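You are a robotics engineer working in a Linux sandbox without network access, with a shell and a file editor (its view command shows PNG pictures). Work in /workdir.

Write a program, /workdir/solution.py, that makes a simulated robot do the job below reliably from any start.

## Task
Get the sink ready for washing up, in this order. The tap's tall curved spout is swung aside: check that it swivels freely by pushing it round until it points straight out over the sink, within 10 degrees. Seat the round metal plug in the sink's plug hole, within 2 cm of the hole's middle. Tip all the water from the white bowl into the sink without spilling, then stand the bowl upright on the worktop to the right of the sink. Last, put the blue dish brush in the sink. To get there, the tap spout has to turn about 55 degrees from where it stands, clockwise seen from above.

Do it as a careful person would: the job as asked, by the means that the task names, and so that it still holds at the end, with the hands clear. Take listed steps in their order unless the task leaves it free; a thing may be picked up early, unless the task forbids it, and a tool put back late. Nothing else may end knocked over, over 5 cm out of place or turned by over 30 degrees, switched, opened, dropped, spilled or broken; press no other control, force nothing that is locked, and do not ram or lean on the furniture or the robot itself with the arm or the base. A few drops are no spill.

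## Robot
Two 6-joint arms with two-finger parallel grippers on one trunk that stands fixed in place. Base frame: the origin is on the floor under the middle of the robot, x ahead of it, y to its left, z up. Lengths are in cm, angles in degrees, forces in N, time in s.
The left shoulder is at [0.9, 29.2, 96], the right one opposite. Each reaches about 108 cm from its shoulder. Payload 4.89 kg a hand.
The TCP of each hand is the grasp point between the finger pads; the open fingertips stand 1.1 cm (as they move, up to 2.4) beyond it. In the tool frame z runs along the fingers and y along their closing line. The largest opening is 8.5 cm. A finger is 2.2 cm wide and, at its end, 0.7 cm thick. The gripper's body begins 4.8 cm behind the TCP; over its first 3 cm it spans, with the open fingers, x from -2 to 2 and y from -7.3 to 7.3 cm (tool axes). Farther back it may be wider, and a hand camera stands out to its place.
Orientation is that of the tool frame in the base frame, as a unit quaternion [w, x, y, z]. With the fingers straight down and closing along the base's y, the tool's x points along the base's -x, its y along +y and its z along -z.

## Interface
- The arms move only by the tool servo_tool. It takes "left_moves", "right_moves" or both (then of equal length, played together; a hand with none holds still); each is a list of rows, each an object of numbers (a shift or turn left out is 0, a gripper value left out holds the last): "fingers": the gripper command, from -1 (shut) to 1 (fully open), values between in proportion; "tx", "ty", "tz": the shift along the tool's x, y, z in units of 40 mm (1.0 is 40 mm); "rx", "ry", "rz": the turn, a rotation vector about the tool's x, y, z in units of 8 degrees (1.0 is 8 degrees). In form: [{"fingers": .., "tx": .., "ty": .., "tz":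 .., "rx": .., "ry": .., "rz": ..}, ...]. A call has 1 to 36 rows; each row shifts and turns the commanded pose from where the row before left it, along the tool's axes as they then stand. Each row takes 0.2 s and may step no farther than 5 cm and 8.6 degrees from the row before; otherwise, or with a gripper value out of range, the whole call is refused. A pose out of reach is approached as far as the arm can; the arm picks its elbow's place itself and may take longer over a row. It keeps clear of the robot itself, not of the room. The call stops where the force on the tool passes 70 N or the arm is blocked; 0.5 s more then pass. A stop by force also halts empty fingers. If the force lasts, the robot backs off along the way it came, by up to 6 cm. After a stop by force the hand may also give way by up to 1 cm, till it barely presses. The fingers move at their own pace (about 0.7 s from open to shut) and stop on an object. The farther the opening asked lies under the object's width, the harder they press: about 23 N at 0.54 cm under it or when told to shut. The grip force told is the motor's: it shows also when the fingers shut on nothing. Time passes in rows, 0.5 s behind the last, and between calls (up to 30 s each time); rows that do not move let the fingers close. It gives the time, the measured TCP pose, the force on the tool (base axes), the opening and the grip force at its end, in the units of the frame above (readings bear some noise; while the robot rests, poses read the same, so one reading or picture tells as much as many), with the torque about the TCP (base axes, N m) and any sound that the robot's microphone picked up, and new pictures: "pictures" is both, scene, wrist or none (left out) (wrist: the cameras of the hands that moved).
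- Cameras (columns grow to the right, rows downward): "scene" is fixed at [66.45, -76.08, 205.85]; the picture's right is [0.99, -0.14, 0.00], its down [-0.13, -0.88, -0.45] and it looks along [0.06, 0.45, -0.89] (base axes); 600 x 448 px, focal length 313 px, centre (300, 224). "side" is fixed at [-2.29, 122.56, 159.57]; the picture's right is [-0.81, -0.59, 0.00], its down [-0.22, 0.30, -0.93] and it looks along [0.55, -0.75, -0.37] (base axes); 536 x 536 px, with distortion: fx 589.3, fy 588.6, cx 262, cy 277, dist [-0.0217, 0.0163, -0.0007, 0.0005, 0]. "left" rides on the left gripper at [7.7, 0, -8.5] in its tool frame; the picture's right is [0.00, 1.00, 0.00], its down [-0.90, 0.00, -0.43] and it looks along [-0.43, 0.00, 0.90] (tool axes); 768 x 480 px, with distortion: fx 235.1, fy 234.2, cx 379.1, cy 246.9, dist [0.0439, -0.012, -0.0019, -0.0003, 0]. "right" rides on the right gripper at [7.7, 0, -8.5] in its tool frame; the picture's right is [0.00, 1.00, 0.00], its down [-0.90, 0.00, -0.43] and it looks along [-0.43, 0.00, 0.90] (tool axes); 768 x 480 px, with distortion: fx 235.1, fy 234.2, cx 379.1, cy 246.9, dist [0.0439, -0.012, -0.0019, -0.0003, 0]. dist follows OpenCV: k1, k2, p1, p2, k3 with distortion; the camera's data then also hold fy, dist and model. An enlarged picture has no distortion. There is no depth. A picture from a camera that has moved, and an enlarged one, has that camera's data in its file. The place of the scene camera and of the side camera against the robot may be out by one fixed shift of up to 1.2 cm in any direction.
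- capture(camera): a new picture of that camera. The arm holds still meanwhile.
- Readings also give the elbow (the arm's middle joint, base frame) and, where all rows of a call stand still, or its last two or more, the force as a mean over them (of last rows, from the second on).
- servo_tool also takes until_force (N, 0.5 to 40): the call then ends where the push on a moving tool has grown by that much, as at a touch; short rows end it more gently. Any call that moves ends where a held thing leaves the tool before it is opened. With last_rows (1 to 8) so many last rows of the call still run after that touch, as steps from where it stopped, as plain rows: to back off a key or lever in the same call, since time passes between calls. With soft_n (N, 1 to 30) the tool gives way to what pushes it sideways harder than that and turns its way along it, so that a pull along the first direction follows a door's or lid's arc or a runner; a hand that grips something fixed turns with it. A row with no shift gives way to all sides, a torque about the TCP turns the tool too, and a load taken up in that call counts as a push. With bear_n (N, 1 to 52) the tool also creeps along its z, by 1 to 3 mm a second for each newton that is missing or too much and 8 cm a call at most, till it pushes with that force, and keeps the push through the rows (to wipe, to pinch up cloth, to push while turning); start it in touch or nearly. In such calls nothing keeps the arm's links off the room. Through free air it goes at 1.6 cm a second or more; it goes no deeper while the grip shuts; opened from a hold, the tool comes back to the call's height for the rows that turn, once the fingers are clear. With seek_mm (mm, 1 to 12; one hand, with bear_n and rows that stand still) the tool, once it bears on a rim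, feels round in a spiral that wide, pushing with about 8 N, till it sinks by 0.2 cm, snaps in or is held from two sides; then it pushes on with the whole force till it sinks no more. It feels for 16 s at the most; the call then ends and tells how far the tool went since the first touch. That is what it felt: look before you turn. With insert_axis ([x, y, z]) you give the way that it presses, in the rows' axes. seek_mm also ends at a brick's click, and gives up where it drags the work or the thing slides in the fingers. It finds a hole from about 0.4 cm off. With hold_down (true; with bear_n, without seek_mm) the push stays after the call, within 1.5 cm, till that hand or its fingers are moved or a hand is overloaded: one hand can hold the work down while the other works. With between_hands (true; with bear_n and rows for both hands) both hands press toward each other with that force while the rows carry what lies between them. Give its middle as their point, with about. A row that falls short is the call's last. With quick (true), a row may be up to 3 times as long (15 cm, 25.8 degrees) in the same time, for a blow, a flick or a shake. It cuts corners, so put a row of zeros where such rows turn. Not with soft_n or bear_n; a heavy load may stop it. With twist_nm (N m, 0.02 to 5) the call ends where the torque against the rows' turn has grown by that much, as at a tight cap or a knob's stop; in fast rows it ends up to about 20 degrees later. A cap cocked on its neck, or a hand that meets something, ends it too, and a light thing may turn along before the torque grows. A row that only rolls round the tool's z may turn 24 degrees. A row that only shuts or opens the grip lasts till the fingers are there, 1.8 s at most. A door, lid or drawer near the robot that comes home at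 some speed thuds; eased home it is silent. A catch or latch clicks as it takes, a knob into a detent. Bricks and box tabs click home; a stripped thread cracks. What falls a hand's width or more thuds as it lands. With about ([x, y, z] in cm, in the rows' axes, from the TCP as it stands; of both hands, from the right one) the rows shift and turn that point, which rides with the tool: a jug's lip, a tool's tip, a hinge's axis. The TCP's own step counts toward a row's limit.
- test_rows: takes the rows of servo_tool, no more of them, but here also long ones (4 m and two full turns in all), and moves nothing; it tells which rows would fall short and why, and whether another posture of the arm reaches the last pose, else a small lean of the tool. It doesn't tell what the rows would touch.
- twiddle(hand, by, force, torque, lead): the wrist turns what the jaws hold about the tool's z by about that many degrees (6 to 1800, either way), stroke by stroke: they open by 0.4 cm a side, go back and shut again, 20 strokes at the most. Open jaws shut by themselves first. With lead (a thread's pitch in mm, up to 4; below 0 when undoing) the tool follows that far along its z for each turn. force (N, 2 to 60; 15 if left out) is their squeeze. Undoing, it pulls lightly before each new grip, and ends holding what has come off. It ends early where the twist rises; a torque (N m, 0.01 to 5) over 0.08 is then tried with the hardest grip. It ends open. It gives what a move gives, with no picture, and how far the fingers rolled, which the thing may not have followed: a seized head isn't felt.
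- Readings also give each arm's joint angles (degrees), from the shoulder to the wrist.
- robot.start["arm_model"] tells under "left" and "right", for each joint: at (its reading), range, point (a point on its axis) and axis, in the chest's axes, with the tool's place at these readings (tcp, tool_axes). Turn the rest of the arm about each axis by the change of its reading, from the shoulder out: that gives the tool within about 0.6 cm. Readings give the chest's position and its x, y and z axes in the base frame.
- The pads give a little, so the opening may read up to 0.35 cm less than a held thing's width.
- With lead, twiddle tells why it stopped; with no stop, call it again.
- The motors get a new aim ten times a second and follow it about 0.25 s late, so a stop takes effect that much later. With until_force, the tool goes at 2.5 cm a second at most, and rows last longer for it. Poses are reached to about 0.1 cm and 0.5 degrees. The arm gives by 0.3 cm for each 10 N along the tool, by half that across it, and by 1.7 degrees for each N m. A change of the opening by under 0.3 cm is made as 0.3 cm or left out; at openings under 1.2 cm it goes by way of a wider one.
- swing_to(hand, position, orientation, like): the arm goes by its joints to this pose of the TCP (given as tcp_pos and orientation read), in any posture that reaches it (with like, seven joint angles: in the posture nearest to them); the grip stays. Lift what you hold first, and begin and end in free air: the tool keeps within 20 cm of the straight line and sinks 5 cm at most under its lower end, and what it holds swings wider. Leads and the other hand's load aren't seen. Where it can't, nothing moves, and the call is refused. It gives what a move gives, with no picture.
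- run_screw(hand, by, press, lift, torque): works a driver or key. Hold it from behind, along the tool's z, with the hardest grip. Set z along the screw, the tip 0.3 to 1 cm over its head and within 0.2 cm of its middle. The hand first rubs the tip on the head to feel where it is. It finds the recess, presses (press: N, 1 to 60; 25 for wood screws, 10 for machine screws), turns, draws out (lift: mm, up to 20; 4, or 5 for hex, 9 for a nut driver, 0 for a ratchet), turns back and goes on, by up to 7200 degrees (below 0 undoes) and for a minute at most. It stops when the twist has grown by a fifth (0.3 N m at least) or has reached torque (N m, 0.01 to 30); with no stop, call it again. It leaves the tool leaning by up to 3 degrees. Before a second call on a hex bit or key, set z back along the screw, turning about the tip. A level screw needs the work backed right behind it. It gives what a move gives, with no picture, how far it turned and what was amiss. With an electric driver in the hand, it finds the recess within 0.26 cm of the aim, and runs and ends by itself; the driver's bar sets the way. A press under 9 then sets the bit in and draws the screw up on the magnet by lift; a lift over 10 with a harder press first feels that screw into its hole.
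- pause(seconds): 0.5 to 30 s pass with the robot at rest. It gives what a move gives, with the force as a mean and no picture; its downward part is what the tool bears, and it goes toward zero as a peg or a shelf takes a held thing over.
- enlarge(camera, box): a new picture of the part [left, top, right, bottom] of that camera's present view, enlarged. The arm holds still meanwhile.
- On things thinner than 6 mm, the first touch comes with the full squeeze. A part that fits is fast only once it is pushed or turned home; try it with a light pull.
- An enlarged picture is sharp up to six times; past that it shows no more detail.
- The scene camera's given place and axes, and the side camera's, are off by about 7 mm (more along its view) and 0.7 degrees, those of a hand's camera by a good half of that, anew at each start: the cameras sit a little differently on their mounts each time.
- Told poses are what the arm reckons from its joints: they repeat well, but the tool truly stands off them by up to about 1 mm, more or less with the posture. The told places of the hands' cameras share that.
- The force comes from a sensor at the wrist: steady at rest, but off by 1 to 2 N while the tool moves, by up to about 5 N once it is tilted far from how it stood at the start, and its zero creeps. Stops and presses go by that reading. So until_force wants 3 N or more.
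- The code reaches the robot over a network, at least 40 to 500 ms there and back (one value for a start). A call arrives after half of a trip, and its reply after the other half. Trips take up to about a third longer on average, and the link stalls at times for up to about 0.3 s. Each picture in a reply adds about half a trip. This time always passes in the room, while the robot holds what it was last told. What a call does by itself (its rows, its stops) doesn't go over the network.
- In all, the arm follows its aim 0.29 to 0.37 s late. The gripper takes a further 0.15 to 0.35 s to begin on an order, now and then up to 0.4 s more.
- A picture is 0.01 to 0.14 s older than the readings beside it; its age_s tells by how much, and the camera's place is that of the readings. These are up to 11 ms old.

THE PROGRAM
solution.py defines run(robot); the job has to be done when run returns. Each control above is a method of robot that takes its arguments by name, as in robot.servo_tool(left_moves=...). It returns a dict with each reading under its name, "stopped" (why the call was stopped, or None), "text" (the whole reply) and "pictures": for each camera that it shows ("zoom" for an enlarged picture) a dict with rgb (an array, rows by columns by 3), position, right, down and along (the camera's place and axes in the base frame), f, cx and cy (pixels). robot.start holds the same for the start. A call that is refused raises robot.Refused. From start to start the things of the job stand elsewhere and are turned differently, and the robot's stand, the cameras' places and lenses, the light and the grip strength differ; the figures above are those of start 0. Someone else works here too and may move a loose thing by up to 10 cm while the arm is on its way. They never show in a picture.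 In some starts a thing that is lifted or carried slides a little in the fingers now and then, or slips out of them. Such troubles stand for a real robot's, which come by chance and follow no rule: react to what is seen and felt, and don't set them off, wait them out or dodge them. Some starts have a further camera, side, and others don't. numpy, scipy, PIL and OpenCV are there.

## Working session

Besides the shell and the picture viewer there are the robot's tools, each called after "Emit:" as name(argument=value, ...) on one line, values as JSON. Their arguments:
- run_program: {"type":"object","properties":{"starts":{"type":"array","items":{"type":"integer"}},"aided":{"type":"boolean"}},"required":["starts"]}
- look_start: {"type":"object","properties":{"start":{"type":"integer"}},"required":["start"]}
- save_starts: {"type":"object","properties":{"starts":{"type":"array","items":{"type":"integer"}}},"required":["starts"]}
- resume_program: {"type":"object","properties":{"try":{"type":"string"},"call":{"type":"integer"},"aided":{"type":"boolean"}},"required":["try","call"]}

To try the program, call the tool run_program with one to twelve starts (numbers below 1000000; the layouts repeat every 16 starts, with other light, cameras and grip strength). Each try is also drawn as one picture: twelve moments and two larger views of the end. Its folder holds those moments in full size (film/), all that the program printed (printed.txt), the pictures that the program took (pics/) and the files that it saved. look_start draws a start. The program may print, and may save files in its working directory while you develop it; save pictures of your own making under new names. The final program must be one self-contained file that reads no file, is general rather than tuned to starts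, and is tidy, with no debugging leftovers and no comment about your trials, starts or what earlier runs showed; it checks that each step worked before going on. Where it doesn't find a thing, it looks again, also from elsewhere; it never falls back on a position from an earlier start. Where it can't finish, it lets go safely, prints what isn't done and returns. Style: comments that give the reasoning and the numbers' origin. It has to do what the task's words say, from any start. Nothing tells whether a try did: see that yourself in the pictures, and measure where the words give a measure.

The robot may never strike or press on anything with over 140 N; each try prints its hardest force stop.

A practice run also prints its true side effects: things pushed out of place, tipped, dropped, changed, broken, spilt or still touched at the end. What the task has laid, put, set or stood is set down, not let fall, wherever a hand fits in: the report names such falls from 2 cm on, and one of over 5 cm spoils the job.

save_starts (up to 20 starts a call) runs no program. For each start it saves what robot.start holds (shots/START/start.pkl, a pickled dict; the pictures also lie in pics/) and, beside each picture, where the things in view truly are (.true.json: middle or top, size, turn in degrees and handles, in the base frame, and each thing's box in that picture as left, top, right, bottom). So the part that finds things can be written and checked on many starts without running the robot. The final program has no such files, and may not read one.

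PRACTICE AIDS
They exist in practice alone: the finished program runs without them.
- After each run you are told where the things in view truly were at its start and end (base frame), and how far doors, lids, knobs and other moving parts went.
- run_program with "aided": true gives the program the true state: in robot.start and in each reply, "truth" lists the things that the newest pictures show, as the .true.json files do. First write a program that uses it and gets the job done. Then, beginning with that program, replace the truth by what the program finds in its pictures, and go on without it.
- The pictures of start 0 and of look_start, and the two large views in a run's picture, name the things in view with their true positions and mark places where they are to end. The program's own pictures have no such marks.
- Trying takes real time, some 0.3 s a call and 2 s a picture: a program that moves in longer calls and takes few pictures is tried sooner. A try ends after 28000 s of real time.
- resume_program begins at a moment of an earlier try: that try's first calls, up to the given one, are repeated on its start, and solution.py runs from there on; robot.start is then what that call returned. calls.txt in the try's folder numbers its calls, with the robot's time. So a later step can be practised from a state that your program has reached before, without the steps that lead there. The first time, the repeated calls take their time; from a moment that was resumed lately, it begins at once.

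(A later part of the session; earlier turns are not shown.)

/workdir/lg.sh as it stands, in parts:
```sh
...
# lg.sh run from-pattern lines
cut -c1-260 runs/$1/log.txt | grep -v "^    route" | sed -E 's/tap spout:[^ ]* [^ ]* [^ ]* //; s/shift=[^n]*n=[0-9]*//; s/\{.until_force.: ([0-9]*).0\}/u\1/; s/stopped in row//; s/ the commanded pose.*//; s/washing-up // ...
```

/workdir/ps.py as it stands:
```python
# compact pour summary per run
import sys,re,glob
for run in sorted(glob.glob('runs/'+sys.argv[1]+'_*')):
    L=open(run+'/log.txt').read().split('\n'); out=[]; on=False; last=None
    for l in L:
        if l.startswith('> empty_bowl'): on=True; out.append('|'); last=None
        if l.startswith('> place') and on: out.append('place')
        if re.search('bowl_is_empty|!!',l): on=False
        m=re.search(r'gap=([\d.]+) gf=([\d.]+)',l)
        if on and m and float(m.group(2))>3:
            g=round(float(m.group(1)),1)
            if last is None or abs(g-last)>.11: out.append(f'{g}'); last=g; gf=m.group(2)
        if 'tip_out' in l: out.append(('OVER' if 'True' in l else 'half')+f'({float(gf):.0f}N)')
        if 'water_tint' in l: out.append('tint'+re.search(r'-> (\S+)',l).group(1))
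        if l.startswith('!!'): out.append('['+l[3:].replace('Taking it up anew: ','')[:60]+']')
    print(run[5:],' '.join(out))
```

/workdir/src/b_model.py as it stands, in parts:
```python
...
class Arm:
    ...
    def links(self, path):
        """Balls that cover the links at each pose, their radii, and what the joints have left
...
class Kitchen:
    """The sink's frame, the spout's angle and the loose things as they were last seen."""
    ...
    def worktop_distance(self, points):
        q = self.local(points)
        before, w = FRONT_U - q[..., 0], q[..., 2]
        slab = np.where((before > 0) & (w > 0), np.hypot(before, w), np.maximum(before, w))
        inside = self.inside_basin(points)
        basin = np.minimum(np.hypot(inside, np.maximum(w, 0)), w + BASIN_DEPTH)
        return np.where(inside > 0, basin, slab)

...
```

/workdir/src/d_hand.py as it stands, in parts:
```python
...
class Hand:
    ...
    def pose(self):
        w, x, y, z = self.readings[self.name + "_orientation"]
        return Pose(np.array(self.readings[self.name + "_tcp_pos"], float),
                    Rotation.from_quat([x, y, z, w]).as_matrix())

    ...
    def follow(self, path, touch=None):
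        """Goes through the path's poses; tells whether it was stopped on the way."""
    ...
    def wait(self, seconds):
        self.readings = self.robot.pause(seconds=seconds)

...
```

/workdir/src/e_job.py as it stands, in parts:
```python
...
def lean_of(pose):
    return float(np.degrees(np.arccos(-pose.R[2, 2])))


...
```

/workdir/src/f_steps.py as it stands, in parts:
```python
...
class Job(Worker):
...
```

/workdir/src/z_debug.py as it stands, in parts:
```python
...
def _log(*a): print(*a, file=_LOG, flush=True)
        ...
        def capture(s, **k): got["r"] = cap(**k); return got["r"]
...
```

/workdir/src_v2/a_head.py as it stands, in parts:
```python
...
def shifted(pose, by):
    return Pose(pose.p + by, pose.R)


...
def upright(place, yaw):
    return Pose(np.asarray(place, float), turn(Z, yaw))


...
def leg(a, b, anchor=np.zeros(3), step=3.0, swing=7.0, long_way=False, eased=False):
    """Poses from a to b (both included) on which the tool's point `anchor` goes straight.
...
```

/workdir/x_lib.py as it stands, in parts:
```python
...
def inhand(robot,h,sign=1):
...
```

Emit:
run_program(starts=[1,2,3,4,6,11,12,13,14,15], aided=true)

```text
start 1: the program ran to its end; ended at 429 s after 123 calls; force stops 0; side effects: none; picture: runs/023_start1/film.png
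truly, at the start (base frame, cm): tap spout middle [103.3, 13.6, 118.2], turned to 55.0 degrees (shut 0.0, open 60.0); plug middle [73.9, -17.5, 92.3], turned -50.0 degrees; kitchen sink plug hole top [87.3, 20.0, 74.0], turned -90.0 degrees; washing-up bowl middle [89.4, 63.9, 95.2], turned 111.0 degrees; sink bowl middle [84.5, 20.0, 75.2], turned -90.0 degrees; right worktop top [83.8, -47.3, 91.0], turned -90.0 degrees; dish brush middle [69.5, -30.2, 93.0], turned -4.0 degrees; sink bowl inside top [84.3, 20.0, 74.0], turned -90.0 degrees
truly, at the end (base frame, cm): tap spout middle [100.0, 19.9, 118.2], turned to 0.6 degrees (shut 0.0, open 60.0); plug middle [87.2, 19.9, 75.3], turned 39.0 degrees; kitchen sink plug hole top [87.3, 20.0, 74.0], turned -90.0 degrees; washing-up bowl middle [68.3, -22.3, 95.2], turned 50.0 degrees; sink bowl middle [84.5, 20.0, 75.2], turned -90.0 degrees; right worktop top [83.8, -47.3, 91.0], turned -90.0 degrees; dish brush middle [77.5, 20.3, 76.0], turned 90.0 degrees; sink bowl inside top [84.3, 20.0, 74.0], turned -90.0 degrees
truly, parts that move: tap spout turns from 0 (shut) to 60 (open) degrees: 55 at the start, 0.6 to 55 on the way, 0.6 at the end; tap lever turns from 0 (shut) to 40 (open) degrees: -0 at the start, -0 to -0 on the way, -0 at the end; top drawer slides from 0 (shut) to 475 (open) mm: 0 at the start, 0 to 0 on the way, 0 at the end

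start 2: the program ran to its end; ended at 572 s after 165 calls; force stops 0; side effects: none; picture: runs/023_start2/film.png
truly, at the start (base frame, cm): tap spout middle [103.3, 8.6, 118.2], turned to 55.0 degrees (shut 0.0, open 60.0); plug middle [83.7, -23.2, 92.3], turned -25.0 degrees; kitchen sink plug hole top [87.3, 15.0, 74.0], turned -90.0 degrees; washing-up bowl middle [92.3, 56.9, 95.2], turned 124.0 degrees; sink bowl middle [84.5, 15.0, 75.2], turned -90.0 degrees; right worktop top [83.8, -52.3, 91.0], turned -90.0 degrees; dish brush middle [57.8, -19.4, 93.0], turned -91.0 degrees; sink bowl inside top [84.3, 15.0, 74.0], turned -90.0 degrees
truly, at the end (base frame, cm): tap spout middle [100.0, 15.0, 118.2], turned to -0.0 degrees (shut 0.0, open 60.0); plug middle [87.2, 15.4, 75.3], turned 104.0 degrees; kitchen sink plug hole top [87.3, 15.0, 74.0], turned -90.0 degrees; washing-up bowl middle [74.5, -27.3, 95.2], turned 65.0 degrees; sink bowl middle [84.5, 15.0, 75.2], turned -90.0 degrees; right worktop top [83.8, -52.3, 91.0], turned -90.0 degrees; dish brush middle [77.3, 15.3, 76.0], turned 91.0 degrees; sink bowl inside top [84.3, 15.0, 74.0], turned -90.0 degrees
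truly, parts that move: tap spout turns from 0 (shut) to 60 (open) degrees: 55 at the start, -0 to 55 on the way, -0 at the end; tap lever turns from 0 (shut) to 40 (open) degrees: -0 at the start, -0 to -0 on the way, -0 at the end; top drawer slides from 0 (shut) to 475 (open) mm: 0 at the start, 0 to 0 on the way, 0 at the end; right sink cupboard door turns from 0 (shut) to 94 (open) degrees: 0 at the start, 0 to 0 on the way, 0 at the end
Taking it up anew: the left hand was stopped: stopped in row 14 (left hand): the held thing left the tool; the commanded pose is now the measured one
Taking it up anew: the left hand was stopped: stopped in row 10 (left hand): the held thing left the tool; the commanded pose is now the measured one

start 3: the program ran to its end; ended at 464 s after 142 calls; force stops 0; side effects: none; picture: runs/023_start3/film.png
truly, at the start (base frame, cm): tap spout middle [103.3, 18.6, 118.2], turned to 55.0 degrees (shut 0.0, open 60.0); plug middle [84.7, -8.1, 92.3], turned 121.0 degrees; kitchen sink plug hole top [87.3, 25.0, 74.0], turned -90.0 degrees; washing-up bowl middle [86.4, 62.4, 95.2], turned 61.0 degrees; sink bowl middle [84.5, 25.0, 75.2], turned -90.0 degrees; right worktop top [83.8, -42.3, 91.0], turned -90.0 degrees; dish brush middle [65.8, -22.9, 93.0], turned 177.0 degrees; sink bowl inside top [84.3, 25.0, 74.0], turned -90.0 degrees
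truly, at the end (base frame, cm): tap spout middle [100.0, 25.0, 118.2], turned to -0.3 degrees (shut 0.0, open 60.0); plug middle [87.0, 25.2, 75.3], turned -149.0 degrees; kitchen sink plug hole top [87.3, 25.0, 74.0], turned -90.0 degrees; washing-up bowl middle [68.3, -17.0, 95.2], turned -40.0 degrees; sink bowl middle [84.5, 25.0, 75.2], turned -90.0 degrees; right worktop top [83.8, -42.3, 91.0], turned -90.0 degrees; dish brush middle [77.6, 31.4, 76.0], turned 89.0 degrees; sink bowl inside top [84.3, 25.0, 74.0], turned -90.0 degrees
truly, parts that move: tap spout turns from 0 (shut) to 60 (open) degrees: 55 at the start, -0.3 to 55 on the way, -0.3 at the end; tap lever turns from 0 (shut) to 40 (open) degrees: -0 at the start, -0 to -0 on the way, -0 at the end; top drawer slides from 0 (shut) to 475 (open) mm: 0 at the start, 0 to 0 on the way, 0 at the end; right sink cupboard door turns from 0 (shut) to 94 (open) degrees: 0 at the start, 0 to 0 on the way, 0 at the end

start 4: the program ran to its end; ended at 502 s after 142 calls; force stops 0; side effects: none; picture: runs/023_start4/film.png
truly, at the start (base frame, cm): tap spout middle [103.3, 13.6, 118.2], turned to 55.0 degrees (shut 0.0, open 60.0); plug middle [94.1, -29.2, 92.3], turned -55.0 degrees; kitchen sink plug hole top [87.3, 20.0, 74.0], turned -90.0 degrees; washing-up bowl middle [69.3, 69.0, 95.2], turned 157.0 degrees; sink bowl middle [84.5, 20.0, 75.2], turned -90.0 degrees; right worktop top [83.8, -47.3, 91.0], turned -90.0 degrees; dish brush middle [64.1, -11.2, 93.0], turned 11.0 degrees; sink bowl inside top [84.3, 20.0, 74.0], turned -90.0 degrees
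truly, at the end (base frame, cm): tap spout middle [100.0, 20.1, 118.2], turned to -0.7 degrees (shut 0.0, open 60.0); plug middle [87.3, 19.7, 75.3], turned -24.0 degrees; kitchen sink plug hole top [87.3, 20.0, 74.0], turned -90.0 degrees; washing-up bowl middle [68.7, -27.9, 95.2], turned 85.0 degrees; sink bowl middle [84.5, 20.0, 75.2], turned -90.0 degrees; right worktop top [83.8, -47.3, 91.0], turned -90.0 degrees; dish brush middle [77.9, 24.2, 76.0], turned 90.0 degrees; sink bowl inside top [84.3, 20.0, 74.0], turned -90.0 degrees
truly, parts that move: tap spout turns from 0 (shut) to 60 (open) degrees: 55 at the start, -0.7 to 55 on the way, -0.7 at the end; tap lever turns from 0 (shut) to 40 (open) degrees: -0 at the start, -0 to -0 on the way, -0 at the end; top drawer slides from 0 (shut) to 475 (open) mm: 0 at the start, 0 to 0 on the way, 0 at the end; second drawer slides from 0 (shut) to 475 (open) mm: 0 at the start, 0 to 0 on the way, 0 at the end; right sink cupboard door turns from 0 (shut) to 94 (open) degrees: 0 at the start, 0 to 0 on the way, 0 at the end; left sink cupboard door turns from 0 (shut) to 94 (open) degrees: 0 at the start, 0 to 0 on the way, 0 at the end

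start 6: the program ran to its end; ended at 463 s after 141 calls; force stops 0; side effects: none; picture: runs/023_start6/film.png
truly, at the start (base frame, cm): tap spout middle [108.3, 13.6, 118.2], turned to 55.0 degrees (shut 0.0, open 60.0); plug middle [83.9, -24.5, 92.3], turned 97.0 degrees; kitchen sink plug hole top [92.3, 20.0, 74.0], turned -90.0 degrees; washing-up bowl middle [75.4, 69.8, 95.2], turned 9.0 degrees; sink bowl middle [89.5, 20.0, 75.2], turned -90.0 degrees; right worktop top [88.8, -47.3, 91.0], turned -90.0 degrees; dish brush middle [73.6, -39.7, 93.0], turned 13.0 degrees; sink bowl inside top [89.3, 20.0, 74.0], turned -90.0 degrees
truly, at the end (base frame, cm): tap spout middle [105.0, 20.1, 118.2], turned to -1.1 degrees (shut 0.0, open 60.0); plug middle [92.2, 20.1, 75.3], turned -157.0 degrees; kitchen sink plug hole top [92.3, 20.0, 74.0], turned -90.0 degrees; washing-up bowl middle [73.6, -22.1, 95.2], turned -51.0 degrees; sink bowl middle [89.5, 20.0, 75.2], turned -90.0 degrees; right worktop top [88.8, -47.3, 91.0], turned -90.0 degrees; dish brush middle [82.6, 20.3, 76.0], turned 90.0 degrees; sink bowl inside top [89.3, 20.0, 74.0], turned -90.0 degrees
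truly, parts that move: tap spout turns from 0 (shut) to 60 (open) degrees: 55 at the start, -1.1 to 55 on the way, -1.1 at the end; tap lever turns from 0 (shut) to 40 (open) degrees: -0 at the start, -0 to -0 on the way, -0 at the end; top drawer slides from 0 (shut) to 475 (open) mm: 0 at the start, 0 to 0 on the way, 0 at the end; second drawer slides from 0 (shut) to 475 (open) mm: 0 at the start, 0 to 0 on the way, 0 at the end

start 11: the program ran to its end; ended at 491 s after 140 calls; force stops 0; side effects: none; picture: runs/023_start11/film.png
truly, at the start (base frame, cm): tap spout middle [103.3, 13.6, 118.2], turned to 55.0 degrees (shut 0.0, open 60.0); plug middle [91.8, -22.7, 92.3], turned 72.0 degrees; kitchen sink plug hole top [87.3, 20.0, 74.0], turned -90.0 degrees; washing-up bowl middle [87.2, 63.9, 95.2], turned 118.0 degrees; sink bowl middle [84.5, 20.0, 75.2], turned -90.0 degrees; right worktop top [83.8, -47.3, 91.0], turned -90.0 degrees; dish brush middle [73.8, -15.3, 93.0], turned -142.0 degrees; sink bowl inside top [84.3, 20.0, 74.0], turned -90.0 degrees
truly, at the end (base frame, cm): tap spout middle [100.0, 20.0, 118.2], turned to -0.1 degrees (shut 0.0, open 60.0); plug middle [87.1, 20.0, 75.3], turned 162.0 degrees; kitchen sink plug hole top [87.3, 20.0, 74.0], turned -90.0 degrees; washing-up bowl middle [67.9, -21.5, 95.2], turned 60.0 degrees; sink bowl middle [84.5, 20.0, 75.2], turned -90.0 degrees; right worktop top [83.8, -47.3, 91.0], turned -90.0 degrees; dish brush middle [77.4, 20.4, 76.0], turned 89.0 degrees; sink bowl inside top [84.3, 20.0, 74.0], turned -90.0 degrees
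truly, parts that move: tap spout turns from 0 (shut) to 60 (open) degrees: 55 at the start, -0.1 to 55 on the way, -0.1 at the end; tap lever turns from 0 (shut) to 40 (open) degrees: -0 at the start, -0 to -0 on the way, -0 at the end; top drawer slides from 0 (shut) to 475 (open) mm: 0 at the start, 0 to 0 on the way, 0 at the end; right sink cupboard door turns from 0 (shut) to 94 (open) degrees: 0 at the start, 0 to 0 on the way, 0 at the end

start 12: the program ran to its end; ended at 526 s after 160 calls; force stops 0; side effects: none; picture: runs/023_start12/film.png
truly, at the start (base frame, cm): tap spout middle [103.3, 8.6, 118.2], turned to 55.0 degrees (shut 0.0, open 60.0); plug middle [94.5, -37.7, 92.3], turned 62.0 degrees; kitchen sink plug hole top [87.3, 15.0, 74.0], turned -90.0 degrees; washing-up bowl middle [81.7, 56.0, 95.2], turned -146.0 degrees; sink bowl middle [84.5, 15.0, 75.2], turned -90.0 degrees; right worktop top [83.8, -52.3, 91.0], turned -90.0 degrees; dish brush middle [72.5, -36.2, 93.0], turned 158.0 degrees; sink bowl inside top [84.3, 15.0, 74.0], turned -90.0 degrees
truly, at the end (base frame, cm): tap spout middle [100.0, 15.0, 118.2], turned to -0.3 degrees (shut 0.0, open 60.0); plug middle [87.7, 15.3, 75.3], turned -179.0 degrees; kitchen sink plug hole top [87.3, 15.0, 74.0], turned -90.0 degrees; washing-up bowl middle [68.3, -27.5, 95.2], turned 149.0 degrees; sink bowl middle [84.5, 15.0, 75.2], turned -90.0 degrees; right worktop top [83.8, -52.3, 91.0], turned -90.0 degrees; dish brush middle [77.8, 15.2, 76.0], turned 90.0 degrees; sink bowl inside top [84.3, 15.0, 74.0], turned -90.0 degrees
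truly, parts that move: tap spout turns from 0 (shut) to 60 (open) degrees: 55 at the start, -0.3 to 55 on the way, -0.3 at the end; tap lever turns from 0 (shut) to 40 (open) degrees: -0 at the start, -0 to -0 on the way, -0 at the end; top drawer slides from 0 (shut) to 475 (open) mm: 0 at the start, 0 to 0 on the way, 0 at the end; second drawer slides from 0 (shut) to 475 (open) mm: 0 at the start, 0 to 0 on the way, 0 at the end; right sink cupboard door turns from 0 (shut) to 94 (open) degrees: 0 at the start, 0 to 0 on the way, 0 at the end

start 13: the program ran to its end; ended at 429 s after 122 calls; force stops 0; side effects: none; picture: runs/023_start13/film.png
truly, at the start (base frame, cm): tap spout middle [103.3, 13.6, 118.2], turned to 55.0 degrees (shut 0.0, open 60.0); plug middle [85.7, -31.8, 92.3], turned -26.0 degrees; kitchen sink plug hole top [87.3, 20.0, 74.0], turned -90.0 degrees; washing-up bowl middle [87.3, 59.0, 95.2], turned -119.0 degrees; sink bowl middle [84.5, 20.0, 75.2], turned -90.0 degrees; right worktop top [83.8, -47.3, 91.0], turned -90.0 degrees; dish brush middle [69.9, -12.3, 93.0], turned 6.0 degrees; sink bowl inside top [84.3, 20.0, 74.0], turned -90.0 degrees
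truly, at the end (base frame, cm): tap spout middle [100.0, 20.0, 118.2], turned to -0.1 degrees (shut 0.0, open 60.0); plug middle [87.2, 19.8, 75.3], turned 4.0 degrees; kitchen sink plug hole top [87.3, 20.0, 74.0], turned -90.0 degrees; washing-up bowl middle [68.3, -30.7, 95.2], turned -175.0 degrees; sink bowl middle [84.5, 20.0, 75.2], turned -90.0 degrees; right worktop top [83.8, -47.3, 91.0], turned -90.0 degrees; dish brush middle [77.6, 20.3, 76.0], turned 91.0 degrees; sink bowl inside top [84.3, 20.0, 74.0], turned -90.0 degrees
truly, parts that move: tap spout turns from 0 (shut) to 60 (open) degrees: 55 at the start, -0.1 to 55 on the way, -0.1 at the end; tap lever turns from 0 (shut) to 40 (open) degrees: -0 at the start, -0 to -0 on the way, -0 at the end; top drawer slides from 0 (shut) to 475 (open) mm: 0 at the start, 0 to 0 on the way, 0 at the end; second drawer slides from 0 (shut) to 475 (open) mm: 0 at the start, 0 to 0 on the way, 0 at the end

start 14: the program ran to its end; ended at 539 s after 161 calls; force stops 0; side effects: none; picture: runs/023_start14/film.png
truly, at the start (base frame, cm): tap spout middle [103.3, 13.6, 118.2], turned to 55.0 degrees (shut 0.0, open 60.0); plug middle [72.2, -23.0, 92.3], turned 13.0 degrees; kitchen sink plug hole top [87.3, 20.0, 74.0], turned -90.0 degrees; washing-up bowl middle [61.1, 57.4, 95.2], turned -102.0 degrees; sink bowl middle [84.5, 20.0, 75.2], turned -90.0 degrees; right worktop top [83.8, -47.3, 91.0], turned -90.0 degrees; dish brush middle [67.0, -38.8, 93.0], turned 164.0 degrees; sink bowl inside top [84.3, 20.0, 74.0], turned -90.0 degrees
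truly, at the end (base frame, cm): tap spout middle [100.0, 20.1, 118.2], turned to -1.0 degrees (shut 0.0, open 60.0); plug middle [87.1, 19.6, 75.3], turned 104.0 degrees; kitchen sink plug hole top [87.3, 20.0, 74.0], turned -90.0 degrees; washing-up bowl middle [68.5, -22.4, 95.2], turned -164.0 degrees; sink bowl middle [84.5, 20.0, 75.2], turned -90.0 degrees; right worktop top [83.8, -47.3, 91.0], turned -90.0 degrees; dish brush middle [77.8, 20.0, 76.0], turned 90.0 degrees; sink bowl inside top [84.3, 20.0, 74.0], turned -90.0 degrees
truly, parts that move: tap spout turns from 0 (shut) to 60 (open) degrees: 55 at the start, -1 to 55 on the way, -1 at the end; tap lever turns from 0 (shut) to 40 (open) degrees: -0 at the start, -0 to -0 on the way, -0 at the end; top drawer slides from 0 (shut) to 475 (open) mm: 0 at the start, 0 to 0 on the way, 0 at the end; second drawer slides from 0 (shut) to 475 (open) mm: 0 at the start, 0 to 0 on the way, 0 at the end
Taking it up anew: the fingers missed the plug

start 15: the program ran to its end; ended at 648 s after 196 calls; force stops 0; side effects: none; picture: runs/023_start15/film.png
truly, at the start (base frame, cm): tap spout middle [103.3, 13.6, 118.2], turned to 55.0 degrees (shut 0.0, open 60.0); plug middle [82.9, -29.6, 92.3], turned -73.0 degrees; kitchen sink plug hole top [87.3, 20.0, 74.0], turned -90.0 degrees; washing-up bowl middle [62.1, 65.9, 95.2], turned -83.0 degrees; sink bowl middle [84.5, 20.0, 75.2], turned -90.0 degrees; right worktop top [83.8, -47.3, 91.0], turned -90.0 degrees; dish brush middle [68.5, -18.9, 93.0], turned 122.0 degrees; sink bowl inside top [84.3, 20.0, 74.0], turned -90.0 degrees
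truly, at the end (base frame, cm): tap spout middle [100.0, 20.0, 118.2], turned to 0.3 degrees (shut 0.0, open 60.0); plug middle [87.1, 19.8, 75.3], turned 1.0 degrees; kitchen sink plug hole top [87.3, 20.0, 74.0], turned -90.0 degrees; washing-up bowl middle [68.1, -21.7, 95.2], turned -142.0 degrees; sink bowl middle [84.5, 20.0, 75.2], turned -90.0 degrees; right worktop top [83.8, -47.3, 91.0], turned -90.0 degrees; dish brush middle [77.6, 20.2, 76.0], turned 90.0 degrees; sink bowl inside top [84.3, 20.0, 74.0], turned -90.0 degrees
truly, parts that move: tap spout turns from 0 (shut) to 60 (open) degrees: 55 at the start, 0.3 to 55 on the way, 0.3 at the end; tap lever turns from 0 (shut) to 40 (open) degrees: -0 at the start, -0 to -0 on the way, -0 at the end; top drawer slides from 0 (shut) to 475 (open) mm: 0 at the start, 0 to 0 on the way, 0 at the end; second drawer slides from 0 (shut) to 475 (open) mm: 0 at the start, 0 to 0 on the way, 0 at the end; right sink cupboard door turns from 0 (shut) to 94 (open) degrees: 0 at the start, 0 to 0 on the way, 0 at the end
Taking it up anew: the fingers missed the plug
Taking it up anew: the right hand was stopped: stopped in row 10 (right hand): the held thing left the tool; the commanded pose is now the measured one
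Taking it up anew: the left hand was stopped: stopped in row 10 (left hand): the held thing left the tool; the commanded pose is now the measured one
```

```bash
cd /workdir && python3 ps.py 023; for s in 2 15; do echo == $s; grep -n -B6 -A8 "left the tool" runs/023_start$s/log.txt | grep -v "route" | sed -E 's/tap spout:[^ ]* [^ ]* [^ ]* //; s/shift=[^n]*n=[0-9]*//; s/ +/ /g; s/washing-up //; s/dish //' | cut -c1-230; done
```

```text
023_start1 | 4.1 2.9 2.0 1.3 OVER(34N) place tint0.01
023_start11 | 4.0 4.2 4.4 4.2 2.7 1.8 1.1 OVER(30N) place tint0.01
023_start12 | 4.1 4.4 3.9 3.7 half(15N) place | 1.2 OVER(30N) place tint0.01
023_start13 | 4.0 4.3 4.1 3.7 1.8 1.1 OVER(41N) place tint0.02
023_start14 [the fingers missed the plug] | 4.3 4.9 4.2 half(12N) place 4.0 | 1.2 1.7 1.9 1.2 OVER(22N) place tint0.00
023_start15 [the fingers missed the plug] [the right hand was stopped: stopped in row 10 (right hand): ] | 4.2 3.9 3.7 half(18N) place | 1.1 OVER(33N) place tint0.01 [the left hand was stopped: stopped in row 10 (left hand): th]
023_start2 [the left hand was stopped: stopped in row 14 (left hand): th] | 4.0 4.2 3.9 half(12N) place | 1.1 OVER(24N) place tint0.02 [the left hand was stopped: stopped in row 10 (left hand): th]
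023_start3 | 4.0 4.2 3.9 1.8 half(22N) place | 1.1 OVER(27N) place tint0.01
023_start4 | 4.0 3.8 half(26N) place | 1.1 OVER(41N) place tint0.01
023_start6 | 4.1 4.6 4.1 2.0 1.2 1.5 OVER(21N) place 1.9 tint0.01
== 2
97- #49 t=168 l rows=10 {'until_force': 5.0} at=[ 67.6 -19.8 94.7] e=0.09/0.2 F=[0.3, 0.8, 0.9] gap=4.45 gf=0.0 
98- #50 t=170 l rows=1 at=[ 67.6 -19.8 94.7] e=0.10/0.2 F=[0.1, 1.3, 1.3] gap=2.03 gf=25.0 
99- #51 t=173 l rows=10 at=[ 67.6 -19.8 98.7] e=0.07/0.2 F=[0.4, 0.8, 0.3] gap=2.03 gf=25.0 
100- check_hold -> False q=[] 0.0s
101-> place <[86.99 14.98 74.25] 60>
103: #52 t=177 l rows=31 at=[ 69.9 -15.1 98.8] e=10.24/55.7 F=[0.8, 0.2, 1.0] gap=0.0 gf=17.8 SHORT stopped in row 14 (left hand): the held thing left the tool; the commanded pose is now the measured one
104:!! Taking it up anew: the left hand was stopped: stopped in row 14 (left hand): the held thing left the tool; the commanded pose is now the measured one
105-> recover 
106- #53 t=179 l rows=1 at=[ 69.9 -15.1 98.8] e=0.02/0.2 F=[0.5, 0.2, 0.9] gap=8.51 gf=0.0 
107- #54 look left plug:[69.0, -17.8, 92.3]/-16.0/0 bowl:[92.3, 56.9, 95.2]/124.0/0 brush:[57.8, -19.4, 93.0]/-91.0/0
108- spot plug view54 -> <[ 68.79 -17.27 91.25] 0> q=[0.74] 1.1s
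110- #55 t=186 l rows=25 at=[83. 15.1 87.2] e=0.13/0.2 F=[0.5, -0.2, 0.7] gap=8.51 gf=0.1 
111- #56 look left plug:[69.0, -17.8, 92.3]/-16.0/0 bowl:[92.3, 56.9, 95.2]/124.0/0 brush:[57.8, -19.4, 93.0]/-91.0/0
112- seal_share view56 [86.99 14.98 74.25] -> 1.00 q=[] 0.0s
--
257- #134 look left plug:[87.2, 15.4, 75.3]/104.0/0 bowl:[74.5, -27.3, 95.2]/65.0/0 brush:[57.8, -19.4, 93.0]/-91.0/0
258- spot brush view134 [ 57.44 -19.47 91.25] -> <[ 57.59 -18.97 91.25] -91> q=[0.91] 0.1s
259- #135 t=478 l rows=1 at=[ 57.6 -16. 104.5] e=0.19/0.3 F=[0.0, 0.6, 0.2] gap=5.04 gf=0.0 hardest press of base, trunk or arm so far: 79 N stops so far: 1
260- #136 t=483 l rows=23 {'until_force': 5.0} at=[ 57.9 -15.6 95.9] e=0.26/0.4 F=[0.5, 0.5, -0.4] gap=5.04 gf=0.0 hardest press of base, trunk or arm so far: 79 N stops so far: 1
261- #137 t=486 l rows=9 {'until_force': 5.0} at=[ 57.9 -15.6 94.4] e=0.28/0.4 F=[0.2, 0.6, -0.1] gap=5.04 gf=0.1 hardest press of base, trunk or arm so far: 79 N stops so far: 1
262- #138 t=488 l rows=1 at=[ 57.9 -15.6 94.4] e=0.28/0.4 F=[0.4, 0.4, 0.1] gap=2.45 gf=24.8 hardest press of base, trunk or arm so far: 79 N stops so far: 1
263: #139 t=491 l rows=10 at=[ 57.9 -15.6 98.4] e=0.25/0.4 F=[0.2, 0.7, -0.2] gap=0.0 gf=20.0 SHORT hardest press of base, trunk or arm so far: 79 N stops so far: 1 stopped in row 10 (left hand): the held thing left the tool; the 
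264:!! Taking it up anew: the left hand was stopped: stopped in row 10 (left hand): the held thing left the tool; the commanded pose is now the measured one
265-> recover 
266- #140 t=493 l rows=1 at=[ 57.9 -15.6 98.4] e=0.00/0.0 F=[0.3, 0.5, -0.2] gap=8.51 gf=0.0 hardest press of base, trunk or arm so far: 79 N stops so far: 1
267- #141 look left plug:[87.2, 15.4, 75.3]/104.0/0 bowl:[74.5, -27.3, 95.2]/65.0/0 brush:[59.7, -19.7, 93.0]/-93.0/0
268- spot brush view141 -> <[ 59.39 -19.08 91.25] -93> q=[0.9] 0.1s
269- brush_is_in -> False q=[] 0.0s
270-> move_brush 
271-> pick Way(brush left lean=0 start=<[ 59.39 -19.08 91.25] -93> goal=<[77.49 14.98 74.25] 90> room=3.3)
== 15
94- #45 look right plug:[83.1, -35.1, 92.3]/-70.0/0 bowl:[62.1, 65.9, 95.2]/-83.0/0 brush:[68.5, -18.9, 93.0]/122.0/0
95- spot plug view45 [ 82.82 -35.66 91. ] -> <[ 83.02 -35.06 91. ] 0> q=[0.83] 0.1s
96- #46 t=157 r rows=1 at=[ 82.8 -35.7 102.8] e=0.11/0.0 F=[-0.3, -0.5, 0.3] gap=4.45 gf=0.0 
97- #47 t=162 r rows=18 {'until_force': 5.0} at=[ 83. -35.1 96.3] e=0.15/0.0 F=[-0.4, -0.7, 0.6] gap=4.45 gf=0.0 
98- #48 t=164 r rows=9 {'until_force': 5.0} at=[ 83. -35.1 94.8] e=0.15/0.0 F=[-0.3, -0.4, 0.6] gap=4.45 gf=0.0 
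99- #49 t=166 r rows=1 at=[ 83. -35.1 94.8] e=0.16/0.0 F=[-0.4, -0.8, 1.1] gap=1.98 gf=32.5 
100: #50 t=169 r rows=10 at=[ 83. -35.1 98.7] e=0.07/0.0 F=[-0.4, -0.9, 0.3] gap=0.0 gf=26.5 SHORT stopped in row 10 (right hand): the held thing left the tool; the commanded pose is now the measured one
101:!! Taking it up anew: the right hand was stopped: stopped in row 10 (right hand): the held thing left the tool; the commanded pose is now the measured one
102-> recover 
103- #51 t=171 r rows=1 at=[ 83. -35.1 98.7] e=0.02/0.0 F=[-0.5, -0.7, 0.1] gap=8.51 gf=0.1 
104- #52 look right plug:[83.1, -34.9, 92.3]/-71.0/0 bowl:[62.1, 65.9, 95.2]/-83.0/0 brush:[68.5, -18.9, 93.0]/122.0/0
105- spot plug view52 -> <[ 83.07 -34.96 91. ] 0> q=[0.78] 1.0s
106-> park 
108- #53 t=179 r rows=29 at=[ 35. -56. 126.] e=0.07/0.0 F=[0.1, -0.6, -0.1] gap=8.51 gf=0.0 
--
322- #167 look left plug:[87.1, 19.8, 75.3]/1.0/0 bowl:[68.1, -21.7, 95.2]/-142.0/0 brush:[57.5, 6.4, 93.0]/91.0/0
323- spot brush view167 [57.43 6.34 91. ] -> <[57.58 6.29 91. ] 90> q=[0.87] 0.1s
324- #168 t=572 l rows=1 at=[ 57.5 2.9 103.9] e=0.15/0.4 F=[-0.5, 0.4, -0.3] gap=4.99 gf=0.0 
325- #169 t=577 l rows=23 {'until_force': 5.0} at=[57.7 2.8 95.3] e=0.31/0.4 F=[-0.5, 0.5, 0.1] gap=4.99 gf=0.1 
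326- #170 t=580 l rows=8 {'until_force': 5.0} at=[57.6 2.8 94.1] e=0.09/0.4 F=[-0.1, 0.5, -0.2] gap=4.99 gf=0.0 
327- #171 t=581 l rows=1 at=[57.6 2.8 94.1] e=0.09/0.4 F=[-0.3, 0.3, -0.4] gap=2.43 gf=33.2 
328: #172 t=584 l rows=10 at=[57.5 2.8 98. ] e=0.11/0.4 F=[0.0, 0.5, -0.8] gap=0.0 gf=27.0 SHORT stopped in row 10 (left hand): the held thing left the tool; the commanded pose is now the measured one
329:!! Taking it up anew: the left hand was stopped: stopped in row 10 (left hand): the held thing left the tool; the commanded pose is now the measured one
330-> recover 
331- #173 t=586 l rows=1 at=[57.5 2.8 98. ] e=0.00/0.0 F=[0.0, 0.5, -1.0] gap=8.48 gf=0.1 
332- #174 look left plug:[87.1, 19.8, 75.3]/1.0/0 bowl:[68.1, -21.7, 95.2]/-142.0/0 brush:[57.7, 5.8, 93.0]/88.0/0
333- spot brush view174 -> <[57.72 5.54 91. ] 88> q=[0.79] 0.1s
334- brush_is_in -> False q=[] 0.0s
335-> move_brush 
336-> pick Way(brush left lean=0 start=<[57.72 5.54 91. ] 88> goal=<[77.71 19.99 74. ] 89> room=3.4)
```

```bash
cd /workdir && grep -l "hardest press" runs/02[0-3]_*/log.txt; grep -n -m1 -B14 -A8 "hardest press" runs/023_start2/log.txt | sed -E 's/tap spout:[^ ]* [^ ]* [^ ]* //; s/shift=[^n]*n=[0-9]*//; s/ +/ /g; s/washing-up //; s/dish //' | cut -c1-260; cat runs/023_start2/printed.txt; ls runs/023_start2
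```

```text
runs/023_start2/log.txt
177- #90 t=305 l rows=1 at=[ 75.9 25.9 102.5] e=0.17/0.4 F=[0.5, 0.9, -10.2] gap=4.19 gf=16.7 
178- #91 t=312 l rows=27 at=[ 75.9 26. 105. ] e=0.22/0.9 F=[0.4, 0.5, -6.5] gap=3.89 gf=12.2 
179- #92 t=314 l rows=5 at=[ 75.9 25.9 105.4] e=0.29/0.7 F=[0.7, 0.3, -6.9] gap=3.83 gf=11.6 
180- #93 wait F=[0.81, 0.37, -6.66] gap=3.83
181- check_hold -> False q=[] 0.0s
182- #94 t=323 l rows=21 at=[ 75.9 25.9 100.9] e=0.17/0.4 F=[0.6, 0.8, -4.6] gap=3.89 gf=12.1 
183- check_hold -> False q=[] 0.0s
184- tip_out [-90,-11.00,11.00] -> False q=[] 0.2s
185-> place <[92.3 56.85 90.9 ] 15>
186- route left rows=53 slack=3.5 0.0s
187- #95 t=331 l rows=29 at=[ 78. 42.4 100.5] e=0.09/0.4 F=[2.6, -0.6, -4.8] gap=3.83 gf=12.1 
188- #96 t=336 l rows=24 at=[ 84.8 54.8 100.2] e=0.14/0.5 F=[2.0, -1.5, -6.6] gap=3.83 gf=12.5 
189- check_hold -> False q=[] 0.0s
190- #97 t=339 l rows=9 {'until_force': 5.0} at=[84.8 54.7 97.7] e=0.18/0.5 F=[2.4, -1.6, -6.6] gap=3.83 gf=11.9 
191: #98 t=344 l rows=19 {'until_force': 5.0} at=[85. 54.8 97.1] e=2.99/0.6 F=[2.6, -1.5, -7.0] gap=3.83 gf=12.2 SHORT the left forearm leant on something, up to 80 N hardest press of base, trunk or arm so far: 79 N stops so far: 1 stopped in row 16 (left hand
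192- #99 t=346 l rows=1 at=[85. 54.8 97.1] e=0.08/0.2 F=[2.3, -1.0, 0.2] gap=6.55 gf=0.1 hardest press of base, trunk or arm so far: 79 N stops so far: 1
193- #100 t=350 l rows=17 at=[ 80.1 53.6 105.8] e=0.09/0.2 F=[1.9, -0.5, 0.4] gap=6.55 gf=0.0 hardest press of base, trunk or arm so far: 79 N stops so far: 1
194- #101 t=352 l rows=1 at=[ 80.1 53.6 105.8] e=0.10/0.1 F=[1.9, -0.7, 0.4] gap=8.51 gf=0.1 hardest press of base, trunk or arm so far: 79 N stops so far: 1
195- #102 look left plug:[87.2, 15.4, 75.3]/104.0/0 bowl:[92.6, 56.8, 95.2]/124.0/0 brush:[57.8, -19.4, 93.0]/-91.0/0
196- spot bowl view102 [92.3 56.85 90.9 ] -> <[92.39 56.72 91.1 ] 0> q=[0.79] 0.2s
197- bowl_is_empty -> False q=[] 0.0s
198-> empty_bowl 
199- best_pour -> [-90,-11.00,11.00] q=[] 0.3s
Taking it up anew: the left hand was stopped: stopped in row 14 (left hand): the held thing left the tool; the commanded pose is now the measured one
Taking it up anew: the left hand was stopped: stopped in row 10 (left hand): the held thing left the tool; the commanded pose is now the measured one
calls.txt
film
film.png
log.txt
pics
printed.txt
solution.py
view005.pkl
view007.pkl
view009.pkl
view020.pkl
view022.pkl
view024.pkl
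view027.pkl
view029.pkl
view041.pkl
view044.pkl
view046.pkl
view054.pkl
view056.pkl
view058.pkl
view071.pkl
view073.pkl
view076.pkl
view079.pkl
view083.pkl
view102.pkl
view104.pkl
view127.pkl
view131.pkl
view134.pkl
view141.pkl
view143.pkl
view158.pkl
view160.pkl
view162.pkl
view164.pkl
```

View /workdir/runs/023_start2/film.png

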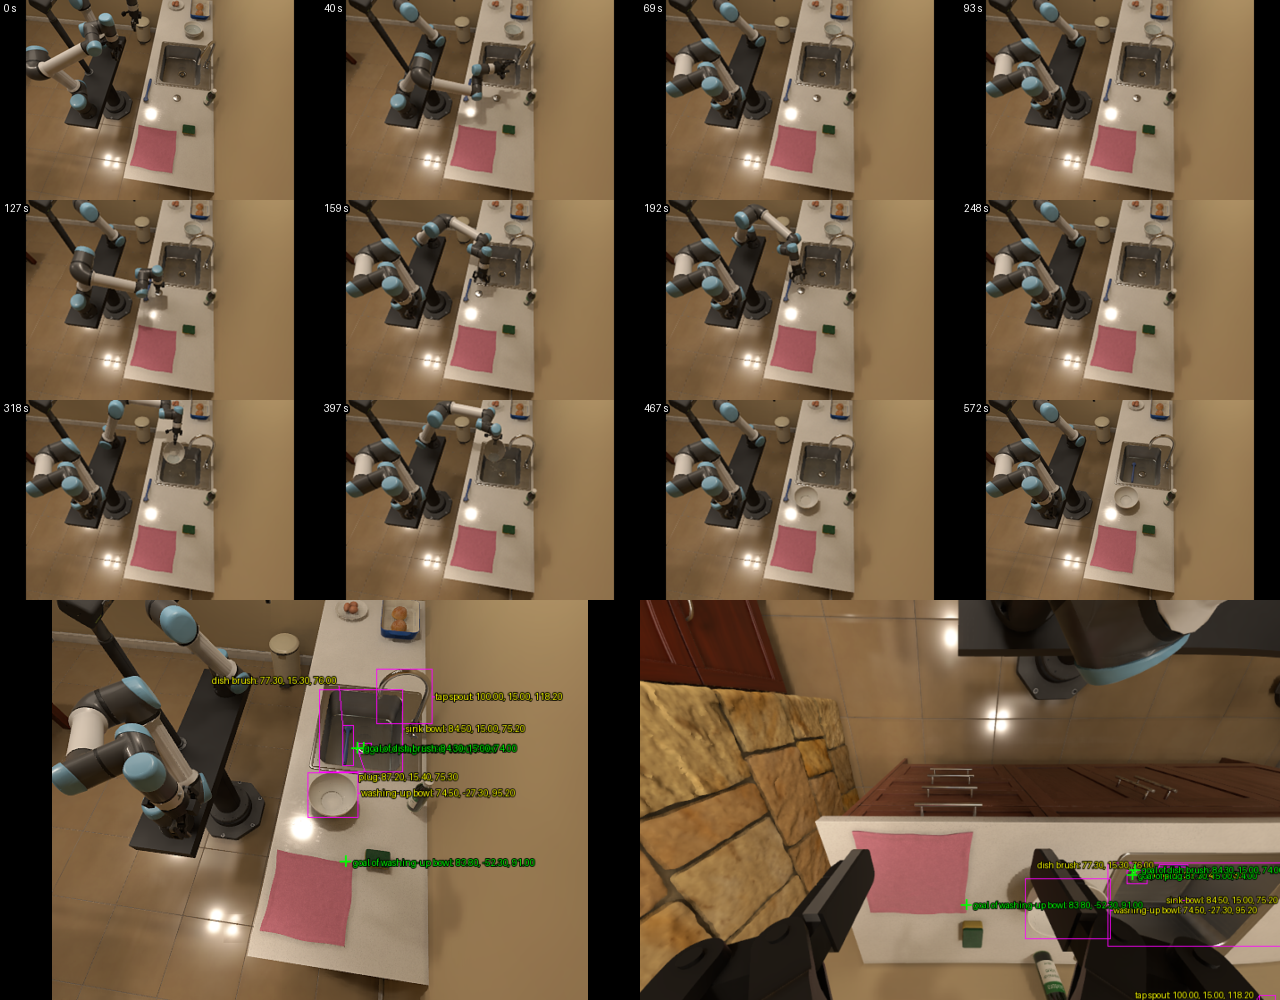

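```bash
cd /workdir && sed -n 150,176p runs/023_start2/log.txt | sed -E 's/tap spout:[^ ]* [^ ]* [^ ]* //; s/shift=[^n]*n=[0-9]*//; s/ +/ /g; s/washing-up //; s/dish //; s/plug:[^ ]* [^ ]* [^ ]* //' | cut -c1-200; grep -n "#98" runs/023_start2/log.txt | cut -c100-; sed -n 96,101p runs/023_start2/calls.txt | cut -c1-300; ls runs/023_start2/film runs/023_start2/pics | head -60; cat xb.py; cat lv.py
```

```text
 spot brush view76 -> <[ 57.44 -19.47 91.25] -91> q=[0.88] 0.1s
 bowl_has_room -> True q=[0.88] 0.5s
 bowl_is_empty -> False q=[] 0.0s
> empty_bowl 
 best_pour -> [-90,-11.00,11.00] q=[] 0.2s
> pick Way(bowl left lean=64 start=<[92.3 56.85 90.9 ] 15> goal=<[92.3 56.85 90.9 ] 15> room=1.3)
> park 
 route right rows=18 slack=9.6 0.0s
 #77 t=258 r rows=18 at=[ 35.1 -56. 126.1] e=0.18/0.3 F=[-0.1, 0.2, 0.1] gap=8.51 gf=0.1 
 route left rows=27 slack=6.2 0.0s
 #78 t=265 l rows=27 at=[ 79.8 53.6 104.7] e=0.16/0.3 F=[1.3, -0.4, 0.2] gap=8.51 gf=0.0 
 #79 look left bowl:[92.3, 56.9, 95.2]/124.0/0 brush:[57.8, -19.4, 93.0]/-91.0/0
 spot bowl view79 [92.3 56.85 90.9 ] -> <[92.19 56.72 91.1 ] 0> q=[0.82] 0.1s
 #80 t=267 l rows=1 at=[ 79.8 53.6 104.7] e=0.16/0.3 F=[1.3, -0.5, 0.4] gap=6.52 gf=0.1 
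 #81 t=272 l rows=22 {'until_force': 5.0} at=[83.7 54.6 97.5] e=0.23/0.3 F=[1.1, -0.6, 0.2] gap=6.52 gf=0.1 
 #82 t=275 l rows=9 {'until_force': 5.0} at=[84.5 54.8 96.2] e=0.20/0.3 F=[1.2, -0.8, -0.2] gap=6.52 gf=0.1 
 #83 look left bowl:[92.3, 56.9, 95.2]/124.0/0 brush:[57.8, -19.4, 93.0]/-91.0/0
 spot bowl view83 [92.19 56.72 91.1 ] -> <[92.44 56.82 91.05] 0> q=[0.83] 0.1s
 #84 t=280 l rows=19 at=[84.4 54.8 96.2] e=0.24/0.5 F=[2.2, -0.8, 0.1] gap=6.52 gf=0.1 
 #85 t=282 l rows=1 at=[84.4 54.8 96.2] e=0.33/1.3 F=[-0.9, -1.7, 0.7] gap=3.96 gf=10.1 
 #86 t=286 l rows=10 at=[ 84.4 54.8 100.1] e=0.08/0.8 F=[2.3, -0.8, -11.8] gap=4.19 gf=16.9 
 check_hold -> False q=[] 0.0s
 route left rows=53 slack=3.3 0.0s
 #87 t=293 l rows=29 at=[ 77.7 41.9 100.3] e=0.22/1.1 F=[2.1, -0.4, -9.5] gap=4.19 gf=16.9 
 #88 t=299 l rows=24 at=[ 75.8 26. 100.8] e=0.18/0.4 F=[0.8, 0.9, -9.3] gap=4.19 gf=17.1 
 check_hold -> False q=[] 0.0s
 #89 t=304 l rows=20 at=[ 75.9 25.9 102.5] e=0.18/0.4 F=[0.4, 0.9, -10.0] gap=4.19 gf=16.7 
 gap=3.83 gf=12.2 SHORT the left forearm leant on something, up to 80 N hardest press of base, trunk or arm so far: 79 N stops so far: 1 stopped in row 16 (left hand): the arm was bloc
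96 336.5 s servo_tool
97 339.2 s servo_tool
98 343.8 s servo_tool
99 345.6 s servo_tool
100 349.9 s servo_tool
101 351.6 s servo_tool
runs/023_start2/film:
00_0s.png
01_40s.png
02_69s.png
03_93s.png
04_127s.png
05_159s.png
06_192s.png
07_248s.png
08_318s.png
09_397s.png
10_467s.png
11_572s.png

runs/023_start2/pics:
000_left.json
000_left.png
000_right.json
000_right.png
000_scene.json
000_scene.png
000_side.json
000_side.png
006_left.json
006_left.png
009_left.json
009_left.png
011_left.json
011_left.png
028_left.json
028_left.png
030_left.json
030_left.png
034_left.json
034_left.png
038_right.json
038_right.png
041_right.json
041_right.png
057_right.json
057_right.png
062_left.json
062_left.png
064_left.json
064_left.png
075_left.json
075_left.png
077_left.json
077_left.png
080_left.json
080_left.png
096_left.json
096_left.png
098_left.json
098_left.png
102_right.json
102_right.png
106_left.json
106_left.png
110_left.json
# builds solution.py = src + debug + an experiment file that redefines run
import sys
parts=['src/a_head.py','src/b_model.py','src/c_vision.py','src/d_hand.py','src/e_job.py','src/f_steps.py','src/z_debug.py','x_lib.py',sys.argv[1]]
open('solution.py','w').write('\n\n'.join(open(p).read().rstrip('\n')+'\n' for p in parts))
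# loads the views of a debug run
import glob, pickle, re, numpy as np, cv2, os
S={}
exec('\n\n'.join(open(f'src/{n}.py').read() for n in ['a_head','b_model','c_vision','d_hand','e_job','f_steps']),S)
globals().update({k:v for k,v in S.items() if not k.startswith('__')})
def views(run):
    vs=sorted(glob.glob(run+'/view*.pkl')); ps=[p for p in sorted(glob.glob(run+'/pics/*.png')) if re.search(r'_(left|right)\.png',p) and '/000_' not in p]
    return dict(zip([int(v[-7:-4]) for v in vs],zip(vs,ps[-len(vs):])))
def load(run,n):
    v,p=views(run)[n]; d=pickle.load(open(v,'rb')); pic=dict(d['pic']); pic['rgb']=cv2.imread(p)[:,:,::-1].copy()
    view=View(pic,Pose(*d['camera'])); tool=Pose(*d['tool']); balls=hand_balls(d['gap'])[:9]
    view.hide(np.c_[tool.p + balls[:, :3] @ tool.R.T, balls[:, 3] + 0.3])
    view.rgb=pic['rgb']; view.file=p; view.tool=tool; view.gap=d['gap']; view.hand=d['hand']
    view.truth={t['name']:t for t in d['truth'] or []}; view.k=Kitchen(Pose(*d['frame'])) if d['frame'] else None
    return view
def crop(view,P,half,size=400,gamma=0.7):
    c=view.pixels(np.array([P],float))[0]; r=half*view.focal[0]/np.linalg.norm(np.array(P)-view.camera.p)
    M=np.array([[size/2/r,0,size/2-c[0]*size/2/r],[0,size/2/r,size/2-c[1]*size/2/r]])
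    return np.clip(255*(cv2.warpAffine(view.rgb[:,:,::-1],M,(size,size),flags=cv2.INTER_CUBIC)/255.)**gamma,0,255).astype(np.uint8)
```

```bash
cd /workdir && cat x_lib.py; cat x12.py | head -40; grep -n "#98" runs/023_start2/log.txt | cut -c250-
```

```text
def tr(robot,name='washing-up bowl',cam='scene'):
    r=robot.capture(camera=cam); _N[0]+=1
    for t in r['truth']:
        if t['name']==name:
            _log('   TRUTH',{k:v for k,v in t.items() if k not in('box','name','size','axis','moves','pivot','shut_open')}); return t
def ft(h):
    l=h.readings; _log('      T=',l[h.name+'_torque'],'F=',l.get(h.name+'_mean force',l[h.name+'_ft_force']),'gap',h.gap(),'gf',l[h.name+'_gripper_force'])
def hold2(lean,zr,yr=-0.9,side=1):
    z, x = np.sin(np.radians(lean)) * X - np.cos(np.radians(lean)) * Z, -side * Y
    out=-np.cos(np.radians(lean))*X-np.sin(np.radians(lean))*Z
    rim=np.array([-9.7,0,8.5])
    return Pose(rim-zr*z-yr*out, np.array([x, np.cross(z, x), z]).T)
def inhand(robot,h,sign=1):
    r=robot.capture(camera='scene'); _N[0]+=1
    t=[t for t in r['truth'] if t['name']=='washing-up bowl'][0]
    P=h.pose(); fwd=unit(np.cross(Z,P.R[:,0])*[1,1,0]); d=np.array(t['centre'])-P.p
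    c=np.array([d@fwd,d[2]]); z=np.array([P.R[:,2]@fwd,P.R[2,2]]); lean=np.degrees(np.arctan2(z[0],-z[1])); out=np.array([z[1],-z[0]])
    s=''
    for sg in (1,-1)[:1+(0<t['tilt']<12)]:
        a=np.radians(sg*t['tilt']); rim=c-9.7*np.array([np.cos(a),-np.sin(a)])+4.25*np.array([np.sin(a),np.cos(a)])
        s+=f" | rel {lean+sg*t['tilt']:.0f} zr {rim@z:.2f} yr {rim@out:.2f}"
    l=h.readings; n=h.name
    _log(f"   STATE gap {h.gap():.2f} gf {l[n+'_gripper_force']} Fz {l.get(n+'_mean force',l[n+'_ft_force'])[2]:.1f} T {np.linalg.norm(l[n+'_torque']):.2f} tilt {t['tilt']} cz {t['centre'][2]} side {d@unit(P.R[:,0]*[1,1,0]):.1f}",s)
    return t
def run(robot):
    job=Job(robot); h=job.left
    T={t['name']:t for t in robot.capture(camera='scene')['truth']}
    job.kitchen=k=Kitchen(upright(np.array(T['kitchen sink plug hole']['top'])+17*Z,0)); k.spout=[0]; job.busy=h
    yaw=bearing(np.cross(Z,h.aim.R[:,0]))
    for dr,dz in ((0,0),(.4,0),(-.4,0),(0,.3),(0,-.3),(.8,0),(-.8,0),(-.4,.3)):
        t=[t for t in robot.capture(camera='scene')['truth'] if t['name']=='washing-up bowl'][0]
        if t['tilt']>3: break
        frame=upright(np.r_[t['centre'][:2],91+dz]+dr*heading(yaw),yaw); hold=FULL_BOWL.holds[0]
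        a,g=compose(frame,entry(hold)),compose(frame,hold)
        h.grip(6.5); h.go(backed(a,6)); h.go(a,step=1); h.move(leg(h.aim,g,swing=3,eased=True)); h.grip(3.6)
        _log('====',dr,dz,h.gap())
        h.go(shifted(h.aim,4*Z),step=.7); h.wait(.5); inhand(robot,h)
        h.go(shifted(h.aim,-10*X),step=2);h.go(shifted(h.aim,10*X),step=2); h.wait(2); inhand(robot,h)
        h.feel(shifted(g,-1*Z),9,.3); h.grip(6.5); h.go(backed(h.aim,8))
w 16 (left hand): the arm was bloc
```

```bash
cd /workdir && cat > x13.py <<'EOF'
def run(robot):
    job=Job(robot); h=job.left
    job.kitchen=k=Kitchen(upright([86.99,14.98,91.25],0)); k.spout=[0]
    for i in range(13):
        h.wait(.5); P=h.pose()
        c,r,left=h.arm.links(leg(P,P)); d=k.worktop_distance(c)[0]-r
        _log('z',P.p[2],'lean',lean_of(P),'model',d.min().round(2),int(d.argmin()),c[0,d.argmin()], h.readings['left_joint angles'])
        inhand(robot,h)
        if h.follow(leg(h.aim,shifted(h.aim,-(1.5 if i<2 else .3)*Z),step=.15)): break
    _log(h.readings['text'][-600:])
    for cam in ('scene','side'):
        try: robot.capture(camera=cam)
        except Exception as e: _log(e)
EOF
python3 xb.py x13.py
```

```text
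(no output)
```

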